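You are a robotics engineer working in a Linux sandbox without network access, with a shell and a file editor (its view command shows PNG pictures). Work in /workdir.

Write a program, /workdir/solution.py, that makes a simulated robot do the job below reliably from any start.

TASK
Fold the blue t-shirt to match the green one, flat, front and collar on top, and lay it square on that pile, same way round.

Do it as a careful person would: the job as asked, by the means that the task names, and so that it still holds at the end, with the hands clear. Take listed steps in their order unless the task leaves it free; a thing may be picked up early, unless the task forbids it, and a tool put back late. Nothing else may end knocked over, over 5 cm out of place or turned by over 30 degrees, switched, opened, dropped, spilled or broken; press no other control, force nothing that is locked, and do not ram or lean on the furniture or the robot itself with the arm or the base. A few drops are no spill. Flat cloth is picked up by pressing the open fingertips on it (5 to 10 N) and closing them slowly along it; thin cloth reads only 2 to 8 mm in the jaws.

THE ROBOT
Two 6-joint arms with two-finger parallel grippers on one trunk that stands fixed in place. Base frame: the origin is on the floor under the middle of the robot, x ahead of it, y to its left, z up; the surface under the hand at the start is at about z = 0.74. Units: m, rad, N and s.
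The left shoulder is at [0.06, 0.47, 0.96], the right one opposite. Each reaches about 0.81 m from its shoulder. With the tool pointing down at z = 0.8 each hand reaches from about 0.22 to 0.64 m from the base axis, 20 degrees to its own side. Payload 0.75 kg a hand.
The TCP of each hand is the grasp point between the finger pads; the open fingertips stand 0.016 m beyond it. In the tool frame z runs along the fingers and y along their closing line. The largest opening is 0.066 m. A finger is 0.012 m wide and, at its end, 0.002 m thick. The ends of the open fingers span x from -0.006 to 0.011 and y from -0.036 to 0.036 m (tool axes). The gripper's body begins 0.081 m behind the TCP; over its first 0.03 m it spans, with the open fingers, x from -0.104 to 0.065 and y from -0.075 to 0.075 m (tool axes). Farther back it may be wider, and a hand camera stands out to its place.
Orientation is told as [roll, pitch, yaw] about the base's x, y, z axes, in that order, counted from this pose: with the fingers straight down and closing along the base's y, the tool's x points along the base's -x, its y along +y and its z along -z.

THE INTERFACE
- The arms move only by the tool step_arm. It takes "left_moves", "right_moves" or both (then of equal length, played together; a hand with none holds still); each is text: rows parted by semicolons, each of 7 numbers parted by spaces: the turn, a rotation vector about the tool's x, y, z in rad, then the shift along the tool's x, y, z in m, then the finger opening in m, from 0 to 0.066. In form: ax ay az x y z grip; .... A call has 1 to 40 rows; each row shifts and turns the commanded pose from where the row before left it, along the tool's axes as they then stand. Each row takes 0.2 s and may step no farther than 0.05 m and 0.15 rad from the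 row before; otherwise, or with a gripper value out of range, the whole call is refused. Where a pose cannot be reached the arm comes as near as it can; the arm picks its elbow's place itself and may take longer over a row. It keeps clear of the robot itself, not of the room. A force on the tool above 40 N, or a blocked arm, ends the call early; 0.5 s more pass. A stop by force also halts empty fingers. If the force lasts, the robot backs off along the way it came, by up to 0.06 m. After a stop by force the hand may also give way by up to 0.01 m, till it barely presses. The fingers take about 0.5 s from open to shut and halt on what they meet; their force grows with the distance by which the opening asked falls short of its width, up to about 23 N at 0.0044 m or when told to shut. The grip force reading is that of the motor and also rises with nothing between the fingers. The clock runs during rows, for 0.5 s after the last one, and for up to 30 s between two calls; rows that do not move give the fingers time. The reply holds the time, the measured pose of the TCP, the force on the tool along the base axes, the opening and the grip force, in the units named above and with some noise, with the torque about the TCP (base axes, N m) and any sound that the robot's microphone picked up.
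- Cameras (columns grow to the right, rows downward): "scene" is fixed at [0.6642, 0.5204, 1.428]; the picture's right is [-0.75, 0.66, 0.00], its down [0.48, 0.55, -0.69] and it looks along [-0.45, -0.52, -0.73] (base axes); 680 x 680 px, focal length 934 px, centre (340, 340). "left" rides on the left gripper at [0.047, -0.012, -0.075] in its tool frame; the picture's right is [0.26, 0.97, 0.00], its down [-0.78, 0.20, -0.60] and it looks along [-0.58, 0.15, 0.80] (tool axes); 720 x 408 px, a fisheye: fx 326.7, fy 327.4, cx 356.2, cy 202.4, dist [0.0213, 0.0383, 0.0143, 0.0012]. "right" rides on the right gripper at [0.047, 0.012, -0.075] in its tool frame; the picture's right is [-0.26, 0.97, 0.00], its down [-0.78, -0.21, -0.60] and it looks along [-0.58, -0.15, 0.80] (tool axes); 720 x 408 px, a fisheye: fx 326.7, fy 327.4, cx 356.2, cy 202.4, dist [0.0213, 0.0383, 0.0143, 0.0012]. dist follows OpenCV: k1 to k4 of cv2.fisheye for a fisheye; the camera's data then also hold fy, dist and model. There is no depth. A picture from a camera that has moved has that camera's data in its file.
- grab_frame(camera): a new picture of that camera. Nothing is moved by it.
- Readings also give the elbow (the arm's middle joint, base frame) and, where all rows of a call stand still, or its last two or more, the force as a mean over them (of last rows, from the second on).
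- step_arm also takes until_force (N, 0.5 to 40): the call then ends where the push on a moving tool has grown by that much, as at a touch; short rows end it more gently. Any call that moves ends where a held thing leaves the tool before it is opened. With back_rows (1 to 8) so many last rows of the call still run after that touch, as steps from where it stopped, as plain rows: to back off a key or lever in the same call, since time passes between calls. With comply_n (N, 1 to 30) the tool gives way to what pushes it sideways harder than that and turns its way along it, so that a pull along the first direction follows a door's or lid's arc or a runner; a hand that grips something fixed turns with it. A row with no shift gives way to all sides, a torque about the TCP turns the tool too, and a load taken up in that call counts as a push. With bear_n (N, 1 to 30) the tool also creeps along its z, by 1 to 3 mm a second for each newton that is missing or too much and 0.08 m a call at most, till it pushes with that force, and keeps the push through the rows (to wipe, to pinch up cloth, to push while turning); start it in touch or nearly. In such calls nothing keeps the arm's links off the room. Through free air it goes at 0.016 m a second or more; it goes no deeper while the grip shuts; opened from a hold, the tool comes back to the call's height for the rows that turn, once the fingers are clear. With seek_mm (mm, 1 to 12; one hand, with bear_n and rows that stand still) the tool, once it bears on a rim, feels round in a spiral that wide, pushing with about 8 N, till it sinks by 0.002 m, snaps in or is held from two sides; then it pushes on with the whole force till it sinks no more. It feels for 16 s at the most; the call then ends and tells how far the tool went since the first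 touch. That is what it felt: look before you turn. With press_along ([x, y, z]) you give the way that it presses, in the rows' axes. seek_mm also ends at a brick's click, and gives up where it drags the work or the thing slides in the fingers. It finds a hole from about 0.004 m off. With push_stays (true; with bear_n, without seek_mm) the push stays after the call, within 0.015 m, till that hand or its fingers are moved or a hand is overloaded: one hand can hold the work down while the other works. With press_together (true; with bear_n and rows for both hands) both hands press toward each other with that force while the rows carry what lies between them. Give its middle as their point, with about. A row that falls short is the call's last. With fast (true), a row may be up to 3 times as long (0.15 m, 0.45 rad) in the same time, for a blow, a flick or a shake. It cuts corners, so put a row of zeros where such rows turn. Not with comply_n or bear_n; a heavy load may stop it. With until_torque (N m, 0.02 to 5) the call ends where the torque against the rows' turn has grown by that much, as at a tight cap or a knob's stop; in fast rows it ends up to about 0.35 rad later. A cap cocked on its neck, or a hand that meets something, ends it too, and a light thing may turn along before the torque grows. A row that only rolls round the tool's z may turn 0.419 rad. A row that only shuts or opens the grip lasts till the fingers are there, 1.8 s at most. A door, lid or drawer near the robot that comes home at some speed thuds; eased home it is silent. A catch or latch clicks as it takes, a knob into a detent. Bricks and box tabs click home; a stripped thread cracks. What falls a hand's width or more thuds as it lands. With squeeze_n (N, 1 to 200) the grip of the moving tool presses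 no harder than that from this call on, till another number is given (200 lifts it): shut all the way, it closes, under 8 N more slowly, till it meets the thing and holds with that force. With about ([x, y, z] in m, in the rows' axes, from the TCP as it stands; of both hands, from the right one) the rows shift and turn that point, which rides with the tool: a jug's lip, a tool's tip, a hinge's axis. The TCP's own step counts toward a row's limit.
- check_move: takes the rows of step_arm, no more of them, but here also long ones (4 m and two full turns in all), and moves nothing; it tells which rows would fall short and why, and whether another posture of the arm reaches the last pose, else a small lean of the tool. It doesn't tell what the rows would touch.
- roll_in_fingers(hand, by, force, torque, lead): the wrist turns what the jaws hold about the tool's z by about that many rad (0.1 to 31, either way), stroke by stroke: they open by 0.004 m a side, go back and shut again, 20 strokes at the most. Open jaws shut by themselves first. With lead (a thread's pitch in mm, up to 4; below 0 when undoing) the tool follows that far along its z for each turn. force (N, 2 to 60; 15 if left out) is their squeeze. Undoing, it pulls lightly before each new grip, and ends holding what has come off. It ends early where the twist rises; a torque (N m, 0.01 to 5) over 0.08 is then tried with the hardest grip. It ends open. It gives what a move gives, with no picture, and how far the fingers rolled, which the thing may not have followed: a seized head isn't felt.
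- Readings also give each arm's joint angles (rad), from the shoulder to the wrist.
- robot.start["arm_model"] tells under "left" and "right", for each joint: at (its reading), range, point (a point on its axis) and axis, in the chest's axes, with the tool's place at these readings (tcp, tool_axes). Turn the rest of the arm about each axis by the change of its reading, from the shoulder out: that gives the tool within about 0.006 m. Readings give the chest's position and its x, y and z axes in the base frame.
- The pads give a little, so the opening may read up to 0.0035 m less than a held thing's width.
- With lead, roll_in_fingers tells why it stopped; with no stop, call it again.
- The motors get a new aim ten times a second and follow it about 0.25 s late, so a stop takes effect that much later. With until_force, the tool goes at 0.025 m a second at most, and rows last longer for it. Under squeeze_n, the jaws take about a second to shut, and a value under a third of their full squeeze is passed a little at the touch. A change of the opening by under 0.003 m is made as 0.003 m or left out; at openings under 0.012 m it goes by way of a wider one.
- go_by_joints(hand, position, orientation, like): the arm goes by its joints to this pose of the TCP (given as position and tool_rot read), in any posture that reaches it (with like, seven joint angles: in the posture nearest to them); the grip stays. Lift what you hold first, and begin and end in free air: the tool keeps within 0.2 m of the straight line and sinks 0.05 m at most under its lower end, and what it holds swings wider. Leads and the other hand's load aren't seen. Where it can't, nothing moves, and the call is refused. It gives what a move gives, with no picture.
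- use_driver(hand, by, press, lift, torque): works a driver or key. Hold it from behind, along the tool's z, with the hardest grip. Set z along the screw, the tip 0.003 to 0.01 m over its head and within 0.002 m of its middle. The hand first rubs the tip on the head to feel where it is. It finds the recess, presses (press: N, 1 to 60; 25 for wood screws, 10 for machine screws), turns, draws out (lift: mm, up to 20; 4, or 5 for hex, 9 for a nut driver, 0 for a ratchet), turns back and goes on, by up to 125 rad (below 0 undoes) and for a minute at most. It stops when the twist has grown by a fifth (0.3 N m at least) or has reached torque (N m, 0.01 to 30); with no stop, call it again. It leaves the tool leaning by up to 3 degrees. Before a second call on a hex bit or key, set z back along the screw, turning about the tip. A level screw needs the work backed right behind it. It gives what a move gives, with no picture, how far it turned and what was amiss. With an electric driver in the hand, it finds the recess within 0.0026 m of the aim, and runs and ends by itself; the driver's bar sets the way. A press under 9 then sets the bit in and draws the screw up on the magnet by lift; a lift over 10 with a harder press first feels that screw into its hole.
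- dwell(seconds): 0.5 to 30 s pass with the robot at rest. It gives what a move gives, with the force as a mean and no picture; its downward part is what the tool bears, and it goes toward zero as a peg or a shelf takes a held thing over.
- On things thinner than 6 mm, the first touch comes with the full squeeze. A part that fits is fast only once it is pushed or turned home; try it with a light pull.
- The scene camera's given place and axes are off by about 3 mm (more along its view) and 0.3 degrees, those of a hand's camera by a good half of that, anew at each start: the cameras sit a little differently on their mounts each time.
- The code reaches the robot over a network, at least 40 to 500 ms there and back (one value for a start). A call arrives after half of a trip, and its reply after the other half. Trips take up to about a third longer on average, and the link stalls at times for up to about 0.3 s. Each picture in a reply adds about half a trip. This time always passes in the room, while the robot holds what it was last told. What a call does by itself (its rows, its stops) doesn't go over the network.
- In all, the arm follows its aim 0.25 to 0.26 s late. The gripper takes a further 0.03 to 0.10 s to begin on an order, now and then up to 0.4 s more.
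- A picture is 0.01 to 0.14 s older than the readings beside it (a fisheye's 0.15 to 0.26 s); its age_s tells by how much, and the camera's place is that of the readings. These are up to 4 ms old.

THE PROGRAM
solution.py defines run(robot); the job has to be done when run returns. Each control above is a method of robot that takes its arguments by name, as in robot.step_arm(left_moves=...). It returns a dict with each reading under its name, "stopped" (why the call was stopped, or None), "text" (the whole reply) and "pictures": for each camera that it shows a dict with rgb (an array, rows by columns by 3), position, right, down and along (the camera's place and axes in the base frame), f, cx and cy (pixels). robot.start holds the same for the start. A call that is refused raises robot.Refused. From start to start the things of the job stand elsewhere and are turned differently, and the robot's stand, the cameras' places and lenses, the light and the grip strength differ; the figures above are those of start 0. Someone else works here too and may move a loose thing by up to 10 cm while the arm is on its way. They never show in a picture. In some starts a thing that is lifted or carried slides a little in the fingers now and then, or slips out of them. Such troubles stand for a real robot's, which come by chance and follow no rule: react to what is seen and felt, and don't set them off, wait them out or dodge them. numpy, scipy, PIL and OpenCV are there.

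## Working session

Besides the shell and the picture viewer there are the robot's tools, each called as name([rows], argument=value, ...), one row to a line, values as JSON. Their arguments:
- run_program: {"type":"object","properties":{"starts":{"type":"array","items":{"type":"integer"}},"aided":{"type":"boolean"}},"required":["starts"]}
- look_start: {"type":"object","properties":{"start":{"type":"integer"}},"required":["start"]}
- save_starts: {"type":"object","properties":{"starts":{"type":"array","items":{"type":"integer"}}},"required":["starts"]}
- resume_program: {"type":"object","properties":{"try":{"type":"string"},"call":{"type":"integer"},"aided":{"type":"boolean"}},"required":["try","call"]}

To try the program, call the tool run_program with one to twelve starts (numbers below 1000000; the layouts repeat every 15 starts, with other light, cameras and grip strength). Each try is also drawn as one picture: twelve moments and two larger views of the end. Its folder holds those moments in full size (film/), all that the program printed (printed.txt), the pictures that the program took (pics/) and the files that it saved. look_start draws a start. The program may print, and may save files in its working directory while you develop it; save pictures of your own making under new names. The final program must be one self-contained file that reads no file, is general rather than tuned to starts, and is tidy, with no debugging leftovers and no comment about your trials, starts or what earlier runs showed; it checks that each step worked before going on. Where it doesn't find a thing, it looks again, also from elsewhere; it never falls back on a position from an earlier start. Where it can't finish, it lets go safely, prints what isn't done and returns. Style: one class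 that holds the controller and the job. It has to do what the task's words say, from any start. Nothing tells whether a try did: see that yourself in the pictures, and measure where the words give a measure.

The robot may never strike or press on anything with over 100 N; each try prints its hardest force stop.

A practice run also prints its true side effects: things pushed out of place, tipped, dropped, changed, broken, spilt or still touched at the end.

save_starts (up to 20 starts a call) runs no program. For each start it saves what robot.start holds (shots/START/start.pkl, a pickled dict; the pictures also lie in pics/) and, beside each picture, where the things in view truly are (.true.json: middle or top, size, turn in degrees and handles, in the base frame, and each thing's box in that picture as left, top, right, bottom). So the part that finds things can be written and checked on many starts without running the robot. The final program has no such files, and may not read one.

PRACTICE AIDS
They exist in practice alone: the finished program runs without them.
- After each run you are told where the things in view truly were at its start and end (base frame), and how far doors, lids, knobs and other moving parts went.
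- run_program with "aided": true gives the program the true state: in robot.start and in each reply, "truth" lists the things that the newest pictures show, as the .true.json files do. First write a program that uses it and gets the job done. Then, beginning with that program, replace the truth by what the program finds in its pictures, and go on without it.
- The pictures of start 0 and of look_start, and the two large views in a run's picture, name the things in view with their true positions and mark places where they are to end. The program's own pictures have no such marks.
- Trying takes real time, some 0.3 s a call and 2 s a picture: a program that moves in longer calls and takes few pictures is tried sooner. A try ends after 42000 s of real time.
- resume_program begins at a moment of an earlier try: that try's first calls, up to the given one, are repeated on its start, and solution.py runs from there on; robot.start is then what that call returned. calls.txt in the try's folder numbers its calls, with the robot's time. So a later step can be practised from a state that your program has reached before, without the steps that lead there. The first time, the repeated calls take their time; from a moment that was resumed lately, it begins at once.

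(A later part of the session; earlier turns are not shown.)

View /tmp/a.png

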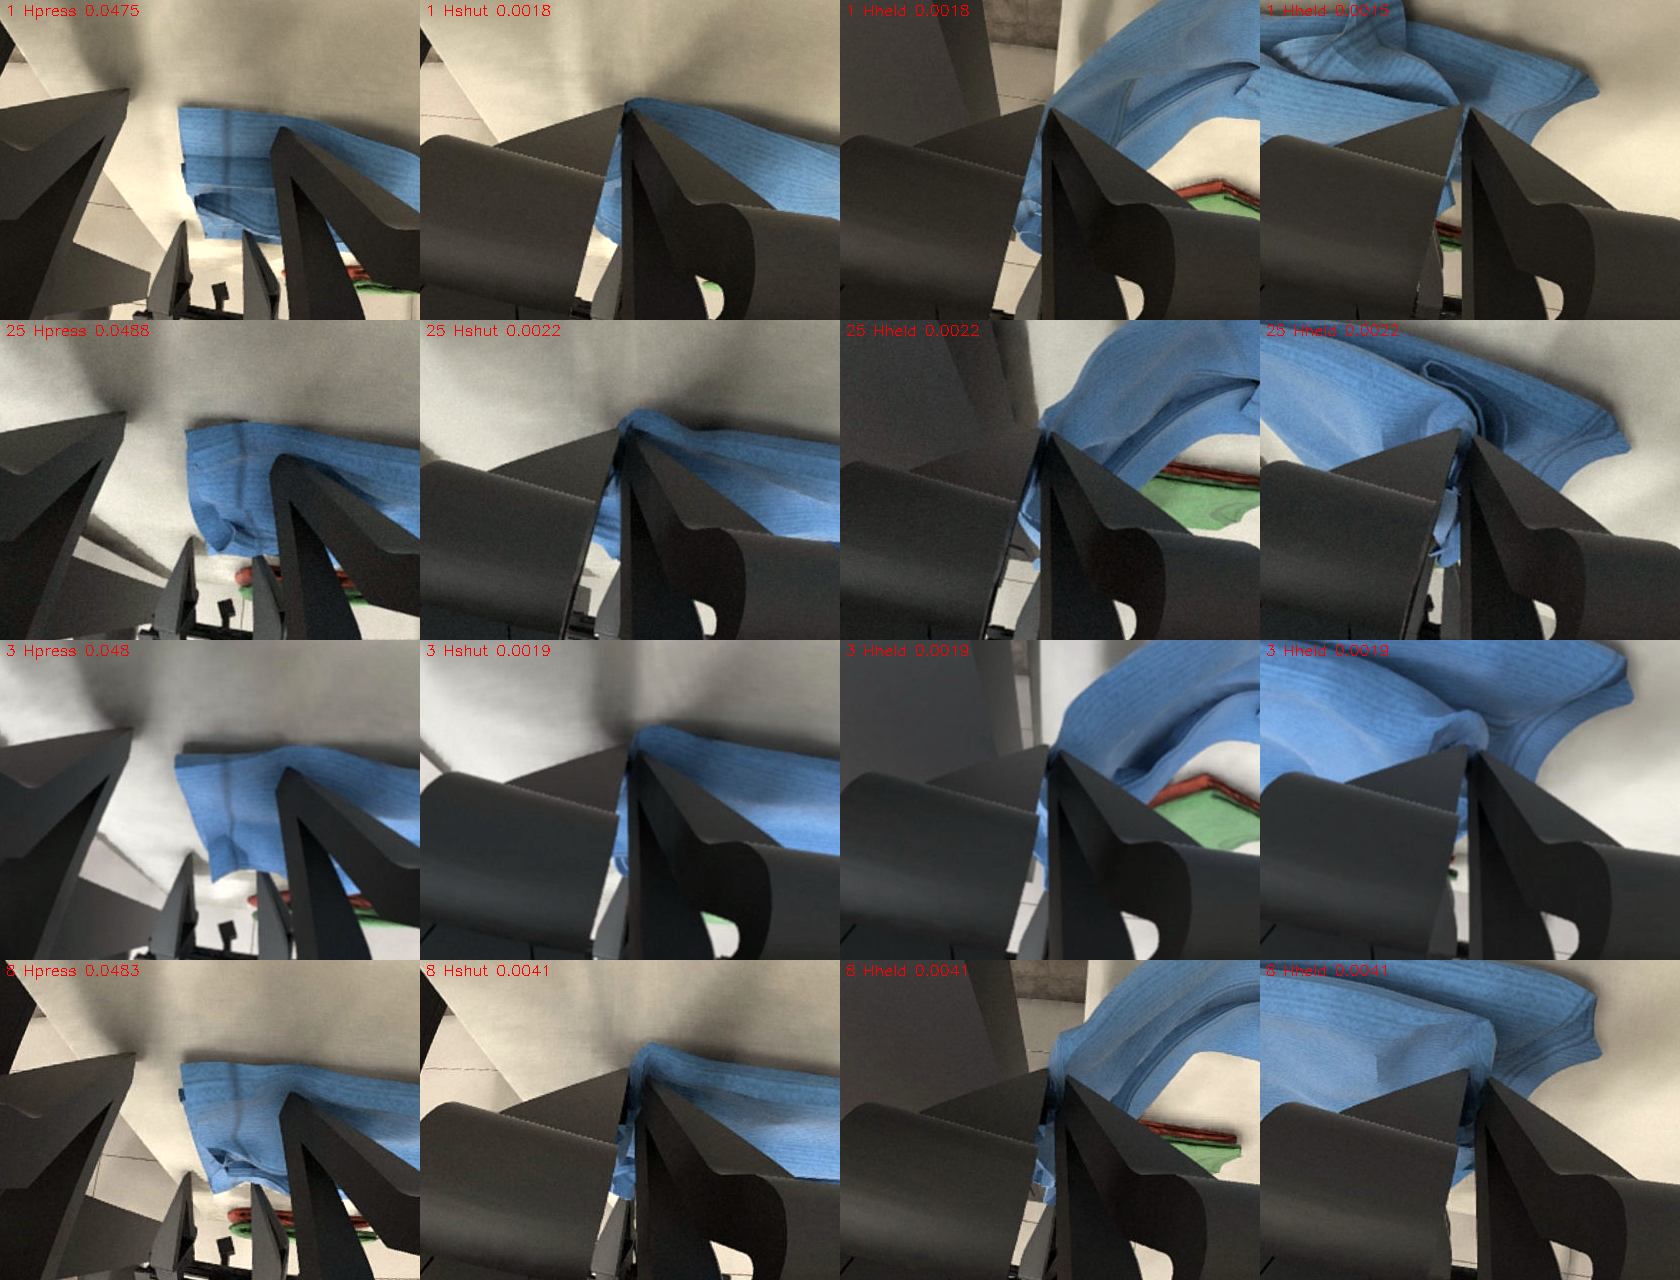

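```bash
cd /workdir/dev; ls; wc -l main.py main16.py; cat main.py
```

```text
base.py
base2.py
base3.py
base4.py
base5.py
cal.py
cal2.py
cal3.py
col.py
e1.py
e2.py
e3.py
e4.py
e5.py
e6.py
e7.py
e8.py
ed.py
fake.py
fake2.py
fin.py
flap.py
geo.py
hang.py
hemend.py
hemtr.py
hv.py
hv2.py
hyp.py
lg.py
log.pkl
log.txt
main.py
main15.py
main16.py
mk.sh
ov.py
p1.py
p2.py
plan.py
push.py
replay.py
score.py
sheet.py
show.py
st.py
variants.py
wrap.py
  891 main.py
  883 main16.py
 1774 total
"""Fold the blue t-shirt like the green one and lay it square on the pile.

The shirt lies flat, back up, with its hem toward the robot. Both hands fold
its sides in and its hem up to the collar, turn the packet half round on the
table, lift it by the fold and lay it down front up. As the pile lies out of
the left hand's reach, it is slid nearer for this and slid back afterwards.

A frame is [x, y, angle] on the table. In a shirt's frame u runs from the hem
to the collar and v to the left. A shape is a shirt's frame followed, for the
left and the right side, by the u and |v| of the near corner and the |v| of the
crease at the shoulder, or by three NaN where that side lies open.
A pose is [x, y, z, yaw, lean x, lean y, opening] of the fingertips.
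"""
import re

import cv2
import numpy as np
from scipy.optimize import least_squares
from scipy.spatial.transform import Rotation
from scipy.stats import qmc

rad = np.radians
KEEP = np.nan

# The robot
SIDE = {"left": 1, "right": -1}
SHOULDER = {hand: np.array([0.06, 0.47 * s, 0.96]) for hand, s in SIDE.items()}
UPPER_ARM, FOREARM, HAND, FINGERTIP, OPEN = 0.3058, 0.300, 0.216, 0.016, 0.066
POINTING_DOWN = np.diag([-1.0, 1.0, -1.0])
GRIPPER_HULL = np.array(
    [(x, y, -0.097) for x in (-0.012, 0.012) for y in (-0.075, 0.075)]
    + [(x, y, z) for x in (-0.104, 0.065) for y in (-0.012, 0.012) for z in (-0.097, -0.127)])
TRUNK_FRONT = 0.190
JOINT_ERROR = rad([1.0, 0.7, 0.7, 3.0, 2.0, 4.0])
SAG = 0.018
FREE = 0.047

# The table and the shirts
TABLE, PILE_TOP = 0.740, 0.782
HIDDEN, OTHER, BLUE, GREEN = range(4)
RIM_ON_PILE = {GREEN: PILE_TOP - 0.016, BLUE: PILE_TOP + 0.010}
PATTERN = np.array([(0.0, 0.1665), (0.262, 0.1665), (0.247, 0.207), (0.340, 0.259), (0.402, 0.150),
                    (0.437, 0.068), (0.450, 0.054), (0.439, 0.028), (0.436, 0.0)])
HEM_CORNER, CUFF_CORNER = PATTERN[0], PATTERN[3]
LENGTH, SHOULDER_U = 0.450, 0.425
CREASE = {1: slice(3, 6), -1: slice(6, 9)}
LIES_OPEN = [np.nan] * 3
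FOLDED = [0.221, 0.0945, 0.0945]

V = dict(first=(-0.008, 0.003), second=(-0.002, -0.002), arc=0.9, hem_bite=0.042, hem_lean=35, roll=1.5, back=0.02, gx=0.283,
         hem_gap=0.033, hem_pitch=0, splay=15, bite=0.038, open=0.060, inset=0.027, tilts=(36, 22), tsplay=20, wide=0.0,
         p0=-12, pe=0, taut=0.6, op=0.035, cm=0.02, end=0.004, u0=0.008, zend=0.026, dv=0.0, da=0)


def unit(vector):
    return np.asarray(vector, float) / np.linalg.norm(vector)


def wrap(angle):
    return (angle + np.pi) % (2 * np.pi) - np.pi


def heading(angle):
    return np.stack([np.cos(angle), np.sin(angle)], -1)


def bearing(vector):
    return np.arctan2(vector[1], vector[0])


def turned(points, angle):
    points = np.asarray(points, float)
    return points[..., :1] * heading(angle) + points[..., 1:] * heading(angle + np.pi / 2)


def place(frame, points):
    """Points given in a frame, on the table."""
    return frame[..., :2] + turned(points, frame[..., 2])


def local(frame, points):
    """Points on the table, in a frame."""
    return turned(points - frame[:2], -frame[2])


def outline(shape):
    """The polygon of a shape on the table."""
    halves = []
    for side, (near, near_v, far_v) in zip((1, -1), shape[3:].reshape(2, 3)):
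        half = PATTERN
        if not np.isnan(near):
            shoulder = np.interp(far_v, PATTERN[[5, 4], 1], PATTERN[[5, 4], 0])
            half = np.vstack([(near, near_v), (shoulder, far_v), PATTERN[5:]])
        halves.append(half * [1, side])
    return place(shape, np.vstack([halves[0], halves[1][-2::-1]]))


def box(shape):
    """The frame in the middle of a folded shape, and its length and width."""
    left, right = shape[3:].reshape(2, 3)
    near = outline(shape)[[0, -1]].mean(0)
    angle = bearing(place(shape, (SHOULDER_U, (left[2] - right[2]) / 2)) - near)
    length = (place(shape, (LENGTH, 0)) - near) @ heading(angle)
    size = np.array([length, (left[1:].sum() + right[1:].sum()) / 2])
    return np.r_[near + length / 2 * heading(angle), angle], size


def near_end(shape):
    """The left and the right corner of the end that faces the robot, and the angle that leads away from it."""
    angle = box(shape)[0][2]
    collar = np.cos(angle) < 0
    return outline(shape)[[-2, 1] if collar else [0, -1]], wrap(angle + np.pi * collar)


def carried(shape, start, end):
    """A shape after the motion that takes one frame to another."""
    return np.r_[place(end, local(start, shape[:2])), shape[2] + end[2] - start[2], shape[3:]]


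def distances(polygon, points):
    """Signed distances of points from a polygon's edge."""
    edges = np.roll(polygon, -1, 0) - polygon
    gaps = points[:, None] - polygon
    along = np.clip((gaps * edges).sum(-1) / (edges * edges).sum(-1), 0, 1)
    gaps = gaps - along[..., None] * edges
    lengths = np.hypot(gaps[..., 0], gaps[..., 1])
    rows, nearest = np.arange(len(points)), lengths.argmin(1)
    gaps, edges = gaps[rows, nearest], edges[nearest]
    return lengths[rows, nearest] * np.sign(gaps[:, 1] * edges[:, 0] - gaps[:, 0] * edges[:, 1])


def robust_fit(residuals, count):
    """Parameters, in units of their spread, that make most residuals (in m) small."""
    x = np.zeros(count)
    for scale, loss in ((0.02, "soft_l1"), (0.008, "cauchy"), (0.003, "cauchy")):
        x = least_squares(lambda y: np.r_[residuals(y), 0.008 * y], x, loss=loss, f_scale=scale, max_nfev=12).x
    return x


def pose(xy=(KEEP, KEEP), z=KEEP, yaw=KEEP, lean=(KEEP, KEEP), grip=KEEP):
    """A pose; what is left out stays as it is."""
    return np.array([xy[0], xy[1], z, yaw, lean[0], lean[1], grip], float)


def leaning(degrees, toward):
    return rad(degrees) * heading(toward)


def tilted(xy, z, yaw, degrees=0.0, grip=KEEP):
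    return pose(xy, z, yaw, leaning(degrees, yaw), grip)


def facing(hand, xy, z, angle, tilt=33.0, pitch=0.0, splay=0.0, grip=KEEP):
    """A pose that faces the other hand and closes along the angle, toward which it is pitched."""
    yaw = angle - SIDE[hand] * rad(90 + splay)
    return pose(xy, z, yaw, leaning(tilt, yaw) + leaning(pitch, angle), grip)


def tool_axes(p):
    turn = Rotation.from_rotvec([p[5], -p[4], 0]) * Rotation.from_rotvec([0, 0, p[3]])
    return turn.as_matrix() @ POINTING_DOWN


def pose_at(tip, axes, like):
    """The pose with this tip and these axes that has the turn and the opening of another."""
    lean = np.arccos(np.clip(-axes[2, 2], -1, 1)) * heading(bearing(axes[:2, 2]))
    upright = Rotation.from_rotvec([-lean[1], lean[0], 0]).as_matrix() @ axes
    return pose(tip, tip[2], like[3] + wrap(bearing(-upright[:, 0]) - like[3]), lean, like[6])


def displaced(p, twist):
    return pose_at(p[:3] + twist[3:], Rotation.from_rotvec(twist[:3]).as_matrix() @ tool_axes(p), p)


def arm_links(hand, p):
    """The wrist from the shoulder, and the directions of upper arm, forearm and hand."""
    lean = np.hypot(p[..., 4], p[..., 5])[..., None] + 1e-9
    fingers = np.concatenate([p[..., 4:6] * np.sin(lean) / lean, -np.cos(lean)], -1)
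    wrist = p[..., :3] - HAND * fingers - SHOULDER[hand]
    radius = np.hypot(wrist[..., 0], wrist[..., 1])[..., None]
    span = np.clip(np.hypot(radius, wrist[..., 2:]), 0.1, 0.605)
    links = []
    for sign, a, b in ((1, UPPER_ARM, FOREARM), (-1, FOREARM, UPPER_ARM)):
        rise = np.arctan2(wrist[..., 2:], radius) + sign * np.arccos((a * a + span ** 2 - b * b) / (2 * a * span))
        links.append(np.concatenate([wrist[..., :2] / radius * np.cos(rise), np.sin(rise)], -1))
    return wrist, links[0], links[1], fingers


def strain(hand, p):
    """Above zero where the arm is overstretched, cramped, at its shoulder's stop or straight at the wrist."""
    wrist, upper, fore, fingers = arm_links(hand, p)
    bend = np.arccos(np.clip((fore * fingers).sum(-1), -1, 1))
    return np.maximum.reduce([np.abs(np.linalg.norm(wrist, axis=-1) - 0.383) - 0.203,
                              0.1 * (rad(10) - np.arcsin(upper[..., 2])), 0.1 * (rad(18) - bend)])


def within_reach(hand, p, slack=0.0):
    """The pose, leaning outward by as much as the arm needs."""
    if strain(hand, p) <= slack:
        return p
    leans = np.array(sorted(np.arange(-30, 70, 0.5), key=abs))
    options = np.tile(p, (len(leans), 1))
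    options[:, 4:6] += rad(leans)[:, None] * unit(p[:2] - SHOULDER[hand][:2])
    return options[np.argmin(np.maximum(strain(hand, options), slack))]


def joint_twists(hand, p):
    """The turn and the shift of the fingertips for each radian of each joint."""
    wrist, upper, fore, fingers = arm_links(hand, p)
    across = unit([-wrist[1], wrist[0], 0])
    axes = np.array([(0, 0, 1), across, across, fore, unit(np.cross(fore, fingers)), fingers])
    points = SHOULDER[hand] + np.array([np.zeros(3), np.zeros(3), UPPER_ARM * upper, wrist, wrist, wrist])
    return np.hstack([axes, np.cross(axes, p[:3] - points)])


def clears_trunk(p, front):
    hull = p[:3] + GRIPPER_HULL @ tool_axes(p).T
    return ((hull[:, 0] > front) | (hull[:, 2] > 0.85)).all()


def step_row(a, b):
    """The row of step_arm that leads from one pose to another."""
    axes_a, axes_b = tool_axes(a), tool_axes(b)
    shift = b[:3] - FINGERTIP * axes_b[:, 2] - a[:3] + FINGERTIP * axes_a[:, 2]
    return np.r_[Rotation.from_matrix(axes_a.T @ axes_b).as_rotvec(), axes_a.T @ shift, b[6]]


class ShirtFolder:
    """Drives the two arms by what the hand cameras show, and does the job with them."""

    def __init__(self, robot):
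        self.robot = robot
        self.reply = robot.start
        self.joint_errors = {hand: np.zeros(6) for hand in SIDE}
        self.sent = {hand: self.read_pose(hand, pose(yaw=0.0, grip=OPEN)) for hand in SIDE}
        self.aim = dict(self.sent)
        self.trunk = TRUNK_FRONT + 0.004
        self.rays = {}

    # Moving

    def read_pose(self, hand, like):
        axes = Rotation.from_euler("xyz", self.reply[hand + "_tool_rot"]).as_matrix() @ POINTING_DOWN
        return pose_at(np.array(self.reply[hand + "_position"]) + FINGERTIP * axes[:, 2], axes, like)

    def true_pose(self, hand):
        read = self.read_pose(hand, self.sent[hand])
        return displaced(read, self.joint_errors[hand] @ joint_twists(hand, read))

    def motor_pose(self, hand, wanted):
        """What to ask of the motors so that the fingertips truly come to a pose."""
        wanted = p = within_reach(hand, wanted)
        for _ in range(2):
            p = displaced(wanted, -self.joint_errors[hand] @ joint_twists(hand, p))
        return within_reach(hand, p, 0.003)

    @staticmethod
    def rows_between(start, end, step):
        """The poses, by hand, of the rows that lead from one set of poses to another."""
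        count = max(max(np.linalg.norm((end[h] - start[h])[:3]) / step,
                        np.linalg.norm((end[h] - start[h])[3:6]) / 0.146) for h in start)
        way = [start]
        for part in np.linspace(0, 1, int(count) + 2)[1:]:
            a = way[-1]
            b = {h: within_reach(h, start[h] + (end[h] - start[h]) * part, 0.008) for h in start}
            rows = [step_row(a[h], b[h]) for h in start]
            pieces = max(max(np.linalg.norm(r[:3]) / 0.148, np.linalg.norm(r[3:6]) / 0.049) for r in rows)
            way += [{h: a[h] + (b[h] - a[h]) * f for h in start} for f in np.linspace(0, 1, int(pieces) + 2)[1:]]
        return way[1:]

    def play(self, way):
        """Run rows to these motor poses, passing over a few that fall short. False if the arms were held up."""
        hands, shortfalls = list(way[0]), 0
        while way:
            poses, way = [self.sent] + way[:40], way[40:]
            moves = {hand + "_moves": ";".join(" ".join(f"{value:.5f}" for value in step_row(a[hand], b[hand]))
                                               for a, b in zip(poses, poses[1:])) for hand in hands}
            self.reply = self.robot.step_arm(**moves)
            self.sent = {**self.sent, **poses[-1]}
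            short = re.search(r"hand out of reach.*?row (\d+)", self.reply["text"])
            if not (short or self.reply["stopped"]):
                continue
            here = {hand: self.read_pose(hand, self.sent[hand]) for hand in hands}
            self.sent.update(here)
            shortfalls += 1
            if "robot's body" in self.reply["text"]:
                self.trunk = min(self.trunk + 0.003, TRUNK_FRONT + 0.03)
            if self.reply["stopped"] or shortfalls > 6:
                self.aim.update({hand: self.true_pose(hand) for hand in hands})
                return False
            way = poses[int(short[1]) + 1:] + way
            way[:1] = self.rows_between(here, way[0], 0.02) if way else []
        return True

    def move(self, *keys, rest=0):
        """Go through keys of (poses by hand, length of a row), then stand still for some rows."""
        hands = [hand for hand in SIDE if any(hand in poses for poses, _ in keys)]
        way = [{hand: self.sent[hand] for hand in hands}]
        for poses, step in keys:
            end = dict(way[-1])
            for hand, p in poses.items():
                self.aim[hand] = np.where(np.isnan(p), self.aim[hand], p)
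                end[hand] = self.motor_pose(hand, self.aim[hand])
            way += self.rows_between(way[-1], end, step)
        return self.play(way[1:] + way[-1:] * rest)

    def set_grip(self, hands, opening):
        for _ in range(2):
            for hand in hands:
                self.aim[hand] = np.r_[self.aim[hand][:6], opening]
            if self.play([{hand: np.r_[self.sent[hand][:6], opening] for hand in hands}]):
                return

    def holds(self, hand):
        return 0.0006 < self.reply[hand + "_opening"] < 0.025

    def lifted(self, z=0.89):
        """The key that takes both hands straight up, clear of the cloth and the pile."""
        return {hand: pose(z=max(self.aim[hand][2], z)) for hand in SIDE}, 0.04

    def parked(self, hand):
        return tilted((0.34, 0.40 * SIDE[hand]), 1.03, -SIDE[hand] * rad(40), grip=OPEN)

    # Seeing

    def look(self, camera):
        """A view: each pixel's label, with the camera's place as the motors tell it."""
        picture = self.robot.grab_frame(camera=camera)["pictures"][camera]
        if camera not in self.rays:
            self.rays[camera] = self.pixel_rays(picture)
        view = {"camera": camera, "place": np.array(picture["position"], float),
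                "axes": np.array([picture["right"], picture["down"], picture["along"]], float).T}
        if camera in SIDE:
            read = self.read_pose(camera, self.sent[camera])
            view["tip"], view["twists"] = read[:3], joint_twists(camera, read)
< truncated lines 388-687 >
...inward = heading(goal[2] - side * np.pi / 2)
            self.move(({hand: pose(self.aim[hand][:2] + V["back"] * inward, self.aim[hand][2] + 0.025) for hand in SIDE}, 0.02))
        else:
            self.move(({hand: np.r_[p[:2], TABLE + 0.03, p[3:]] for hand, p in drag[-1].items()}, 0.03))
            self.let_go()
        return self.find_blue(TABLE + 0.005, folded, unfolded)

    def fold_sides(self, shirt, width):
        """Fold both sides in to a width. The shoulders are kept narrow, as they spread when the packet hangs."""
        first = -1 if shirt[1] > 0 else 1
        for side, y, angle, creases in ((first, 0.005, 6, V["first"]), (-first, 0.025, 0, V["second"])):
            hem, shoulder = width / 2 + np.array(creases)
            if side != first:
                hem += np.clip(width / 2 - 0.007 - shirt[CREASE[first]][1], -0.012, 0.012) / 2
                shoulder += np.clip(width / 2 - 0.009 - shirt[CREASE[first]][2], -0.012, 0.012) / 2
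            for attempt in range(5):
                grasps = self.side_grasps(side, shirt)
                if grasps is None:
                    shirt = self.find_blue(TABLE + 0.005, self.bring_in_reach(side, shirt))
                elif self.pinch(shirt, {hand: grasp for hand, (grasp, _) in grasps.items()}, TABLE + 0.003, 0.011,
                                seen_again=attempt > 1):
                    goal = np.array([V["gx"], side * max(y, side * shirt[1] + 0.022), side * rad(angle)])
                    shirt = self.fold_side(side, shirt, grasps, goal, hem, shoulder)
                else:
                    shirt = self.find_blue(TABLE + 0.005, shirt)
                if not np.isnan(shirt[CREASE[side]]).any():
                    break
            else:
                raise RuntimeError("a side of the shirt could not be folded in")
        return shirt

    # Folding the hem up and turning the packet

    def pinch_end(self, shape, bite, opening, inset, tilts, splay, z, over):
        """Pinch a folded shape across its near corners. Gives the shape and, by hand, the place held in its box."""
        for attempt in range(3):
            (corners, angle), grasps = near_end(shape), {}
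            for (hand, s), corner, tilt in zip(SIDE.items(), corners, tilts):
                out = -heading(angle - s * rad(splay))
                xy = corner + turned((bite, -s * inset), angle) + opening / 2 * out
                grasps[hand] = facing(hand, xy, TABLE, angle, tilt, 0.0, splay, opening), corner, out
            if self.pinch(shape, grasps, z, 0.003, over, back=0.04, seen_again=attempt > 0):
                left, right = (local(box(shape)[0], grasps[hand][0][:2]) for hand in SIDE)
                across = np.linalg.norm((self.aim["left"] - self.aim["right"])[:2]) * unit(left - right)
                return shape, {hand: (left + right + s * across) / 2 for hand, s in SIDE.items()}
            shape = self.find_blue(z - 0.002, shape)
        raise RuntimeError("the end of the folded shirt could not be pinched")

    def fold_hem(self, strip):
        """Lift the hem, which draws the collar nearer, and lay it just short of the shoulders."""
        end = 0.279 - V["hem_gap"]
        way = [(0.0, 0.04, 0), (-0.015, 0.10, 0), (-0.045, 0.175, 0), (end - 0.252, 0.168, 0), (end - 0.18, 0.168, 0.3),
               (end - 0.099, 0.129, 0.6), (end - 0.036, 0.076, 0.9), (end, 0.04, 1)]
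        for _ in range(3):
            strip, _ = self.pinch_end(strip, 0.034, 0.048, 0.024, (36, 36), V["splay"], TABLE + 0.008, 0.11)
            angle = box(strip)[0][2]
            keys = [({hand: facing(hand, self.aim[hand][:2] + turned((u, 0.003 * s), angle), TABLE + z, angle, 36,
                                   V["hem_pitch"] * part, V["splay"] * (1 - part))
                      for hand, s in SIDE.items()}, 0.025 if u < 0 else 0.035) for u, z, part in way]
            if self.move(*keys[:3], rest=1) and self.move(*keys[3:]):
                self.set_grip(SIDE, 0.03)
                self.move(({hand: pose(self.aim[hand][:2] + turned((0.02, 0.02 * s), angle), self.aim[hand][2] + 0.04)
                            for hand, s in SIDE.items()}, 0.02))
            else:
                self.move(*keys[1::-1])
                self.let_go()
            cuts = [(FOLDED[0], strip[CREASE[side]][1:].mean(), strip[CREASE[side]][2]) for side in (1, -1)]
            packet = np.r_[strip[:2] - 0.12 * heading(angle), strip[2], np.ravel(cuts)]
            strip = self.find_blue(TABLE + 0.01, packet, strip)
            if box(strip)[1][0] < 0.6 * LENGTH:
                return strip
        raise RuntimeError("the hem could not be folded up")

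    def turn_packet(self, packet, goal):
        """Turn the packet clockwise on the table, in strokes, until it lies at a goal frame."""
        for _ in range(5):
            frame = box(packet)[0]
            shift, turn = goal[:2] - frame[:2], wrap(goal[2] - frame[2] + rad(120)) - rad(120)
            if abs(turn) < rad(13) and np.abs(shift).max() < 0.022:
                return packet
            strokes = np.ceil(abs(turn) / rad(110))
            shift, turn = shift / strokes, turn / strokes
            if strokes > 1:
                shift[0] = max(shift[0], 0.41 - frame[0])
            line = rad(85) - 1.08 * turn / 2
            poses = {hand: pose(frame[:2] + 0.066 * s * heading(line), TABLE, line - np.pi / 2, leaning(-21 * s, line))
                     for hand, s in SIDE.items()}
            self.slide(poses, frame[:2], shift, 1.08 * turn, 0.002)
            packet = self.find_blue(TABLE + 0.01, carried(packet, frame, frame + np.r_[shift, turn]), packet, give=0.0)
        raise RuntimeError("the folded shirt could not be turned round")

    # Moving the pile

    @staticmethod
    def overreach(frames, size):
        """By how much a pile lies beyond where both hands can lay a shirt on it."""
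        far = np.linalg.norm(place(frames, (size[0] / 2 - 0.04, 0.075)) - SHOULDER["left"][:2], axis=-1)
        return np.maximum(far - 0.685, (0.365 - frames[..., 0]) / 3)

    @staticmethod
    def pushed(frames, pushes, part=1.0):
        """Where the pile lies after a part of a push, which is [face, length, turn, slant] along an arc."""
        face, length, turn, slant = np.moveaxis(pushes, -1, 0)
        course = frames[..., 2] + face + slant + part * turn / 2
        shift = (part * length * np.sinc(part * turn / (2 * np.pi)))[..., None] * heading(course)
        return frames + np.concatenate([shift, (part * turn + 0 * course)[..., None]], -1)

    @staticmethod
    def pusher(frames, size, pushes, gap, tilt):
        """The right hand's pose for a push: so far off the face's middle that the pile turns as wanted."""
        face, length, turn, slant = np.moveaxis(pushes, -1, 0)
        depth = np.abs(heading(face)) @ size / 2
        yaw = wrap(frames[..., 2] + face)[..., None]
        offset = -(0.0064 * turn / length + depth * np.sin(slant)) / np.cos(slant)
        xy = frames[..., :2] + turned(np.stack([-depth - gap, offset], -1), yaw[..., 0])
        return np.concatenate([xy, TABLE + 0.008 + 0 * yaw, yaw, leaning(tilt, yaw[..., 0]), OPEN + 0 * yaw], -1)

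    def effort(self, frames, size, pushes):
        """A cost for pushes that grows with their length and bend, and steeply where the hand cannot follow."""
        cost = 0.02 + pushes[..., 1:] ** [1, 2, 2] @ [0.05, 0.01, 0.1]
        for at, gap in ((frames, 0.04), (self.pushed(frames, pushes), 0.0)):
            poses = [self.pusher(at, size, pushes, gap, tilt) for tilt in (0, 35)]
            cramped = 0.275 + 0.06 * np.maximum(np.cos(poses[0][..., 3]), 0) - poses[0][..., 0]
            cost = cost + 3 * np.maximum(np.maximum(np.minimum(*(strain("right", p) for p in poses)), cramped), 0)
        return cost

    def plan_push(self, frame, size, cost):
        """The first of the one or two pushes that leave the pile where it costs least, and that frame."""
        face, length, bend, slant = qmc.Halton(4, scramble=False).random(12000).T[[2, 0, 1, 3]]
        face, length = np.floor(3 * face - 1) * np.pi / 2, 0.015 + 0.3 * length
        turn = (2 * bend - 1) * np.minimum(length * np.where(face == 0, 4.0, 6.5), 0.9)
        pushes = np.stack([face, length, turn, rad(13 * slant - 5)], -1)
        ends, efforts, few = self.pushed(frame, pushes), self.effort(frame, size, pushes), pushes[:400]
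        later = self.pushed(ends[:400, None], few)
        costs = np.r_[efforts + cost(ends),
                      (efforts[:400, None] + self.effort(ends[:400, None], size, few) + cost(later)).ravel()]
        best = costs.argmin()
        return np.vstack([pushes, few.repeat(400, 0)])[best], np.vstack([ends, *later])[best]

    def plan_fetch(self, frame, size, limit):
        """The push toward where both hands reach the pile, short of a limit in y, and its left edge there."""
        def edge(frames):
            return np.maximum(*(place(frames, size / 2 * [u, 1])[..., 1] for u in (-1, 1)))

        def cost(ends):
            return (5 * np.maximum(self.overreach(ends, size) + 0.011, 0) + 5 * np.maximum(edge(ends) - limit, 0)
                    + 0.5 * np.maximum(ends[..., 0] - 0.44, 0) + 0.3 * edge(ends) + 0.15 * (ends[..., 2] - rad(9)) ** 2)

        push, end = self.plan_push(frame, size, cost)
        return push, edge(end)

    def push_pile(self, frame, size, push):
        """Push the pile with the right hand's open fingers. Gives the frame to expect."""
        def key(part, gap, rise, step):
            tilts = np.arange(-4, 41, 2)
            options = np.array([self.pusher(self.pushed(frame, push, part), size, push, gap, tilt) for tilt in tilts])
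            options[:, 2] += rise
            costs = np.maximum(strain("right", options), 0) + 0.0005 * np.abs(tilts - (20 if push[0] else 0))
            return {"right": options[costs.argmin()]}, step

        if self.move(self.lifted(0.92), ({"left": self.parked("left")}, FREE),
                     key(0, 0.04, 0.15, FREE), key(0, 0.04, 0.04, 0.04), key(0, 0.04, -0.003, 0.02)):
            self.move(*[key(part, 0.005, 0.0, 0.02) for part in np.linspace(0, 1, int(push[1] / 0.018) + 2)])
        self.move(key(1, 0.03, 0.004, 0.02), key(1, 0.04, 0.15, 0.04))
        return self.pushed(frame, push)

    def fetch_pile(self, pile, limit):
        """Push the pile until both hands reach it. Gives its shape."""
        for _ in range(4):
            frame, size = box(pile)
            if self.overreach(frame, size) < 0:
                break
            pile = self.find_pile(carried(pile, frame, self.push_pile(frame, size, self.plan_fetch(frame, size, limit)[0])))
        return pile

    def return_pile(self, pile, home, top, colour):
        """Push the pile back to where it lay, following it by the shirt on top."""
        def distance(ends):
            return np.linalg.norm((ends - home) * [1, 1, 0.07], axis=-1)

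        frame, size = box(pile)
        for _ in range(4):
            if distance(frame) < 0.025:
                break
            before, expected = box(top)[0], self.push_pile(frame, size, self.plan_push(frame, size, distance)[0])
            top = self.find_pile(carried(top, frame, expected), colour, give=0.0)
            frame = carried(frame, before, box(top)[0])
        if distance(frame) > 0.035:
            raise RuntimeError("the pile is not back in its place")

    # Laying the packet on the pile

    def lay_on_pile(self, packet, pile):
        """Lift the packet by its shoulders and hem, let it hang and lay it down from the pile's near edge."""
        packet, held = self.pinch_end(packet, V["bite"], V["open"], V["inset"], V["tilts"], V["tsplay"], TABLE + 0.008, 0.14)
        (start, (length, _)), (frame, size) = box(packet), box(pile)
        middle = sum(held.values()) / 2
        held = {hand: (held[hand] - (middle[0], 0)) * [1, -1] + (0, V["wide"] * s) for hand, s in SIDE.items()}
        hang = length - V["bite"] - 0.016
        top = PILE_TOP + hang + 0.045

        def key(at, u, z, pitch, splay=0.0, wider=0.0):
            return {hand: facing(hand, place(at, held[hand] + (u, s * wider)), z, wrap(at[2]), tilt, pitch, splay)
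                    for (hand, s), tilt in zip(SIDE.items(), V["tilts"])}

        over = np.r_[0, 0, start[2] + np.pi]
        over[:2] = (self.aim["left"] + self.aim["right"])[:2] / 2 - turned(sum(held.values()) / 2, over[2])
        frame = np.r_[place(frame, (0, V["dv"])), frame[2] + rad(V["da"])]
        near, far = -length / 2 - V["u0"], hang - length / 2 + V["end"]
        keys = [(key(over, u, z, V["p0"] * part, V["tsplay"] * (1 - part)), 0.03)
                for u, z, part in ((0, 0.79, 0.0), (0.01, 0.86, 0.3), (0.025, 0.93, 0.7), (0.03, top, 1))]
        lower = []
        for part in (0.04, 0.2, 0.4, 0.6, 0.78, 0.92, 1.0):
            height = (1 - part) * (1 - V["taut"]) + V["taut"] * np.sqrt(1 - part ** 2) * (1 - 0.3 * part ** 2)
            z = PILE_TOP + V["zend"] + hang * height - 0.025 * (1 - part)
            lower.append((key(frame, near + (far - near) * part, z, V["p0"] + (V["pe"] - V["p0"]) * part), 0.022))
        if not (self.move(*keys) and self.move((key(frame, near, top, V["p0"]), 0.025), rest=2)
                and self.move(*lower[:3]) and self.move(*lower[3:])):
            self.move(({hand: pose(z=PILE_TOP + 0.06) for hand in SIDE}, 0.03))
            self.let_go()
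            raise RuntimeError("the folded shirt slipped out of the fingers")
        self.set_grip(SIDE, V["op"])
        self.move((key(frame, far + V["cm"], PILE_TOP + V["zend"] + 0.035, V["pe"], wider=0.02), 0.015),
                  (key(frame, far + V["cm"], 0.92, 0, wider=0.05), 0.04))
        return self.find_pile(carried(packet, start, frame), BLUE)

    # The job

    def do_job(self):
        shirt = self.calibrate()
        pile = self.find_pile(np.r_[0.12, -0.33, 0.0, FOLDED, FOLDED])
        frame, size = box(pile)
        packet = self.fold_hem(self.fold_sides(self.find_blue(TABLE + 0.003, shirt), size[1]))
        beside = max(0.09, self.plan_fetch(frame, size, 0.02)[1] + 0.14)
        packet = self.turn_packet(packet, np.array([0.39, beside, np.pi]))
        pile = self.find_pile(pile)
        home = box(pile)[0]
        pile = top = self.fetch_pile(pile, outline(packet)[:, 1].min() - 0.025)
        colour = GREEN
        try:
            if self.overreach(*box(pile)) > 0.01:
                raise RuntimeError("the pile could not be pushed within reach of both hands")
            top, colour = self.lay_on_pile(packet, pile), BLUE
        finally:
            self.return_pile(pile, home, top, colour)

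    def run(self):
        try:
            self.do_job()
        except (RuntimeError, self.robot.Refused) as trouble:
            print("Not done:", trouble)
            self.let_go()
        self.move(self.lifted(0.95), ({hand: self.parked(hand) for hand in SIDE}, FREE))


def run(robot):
    ShirtFolder(robot).run()
```

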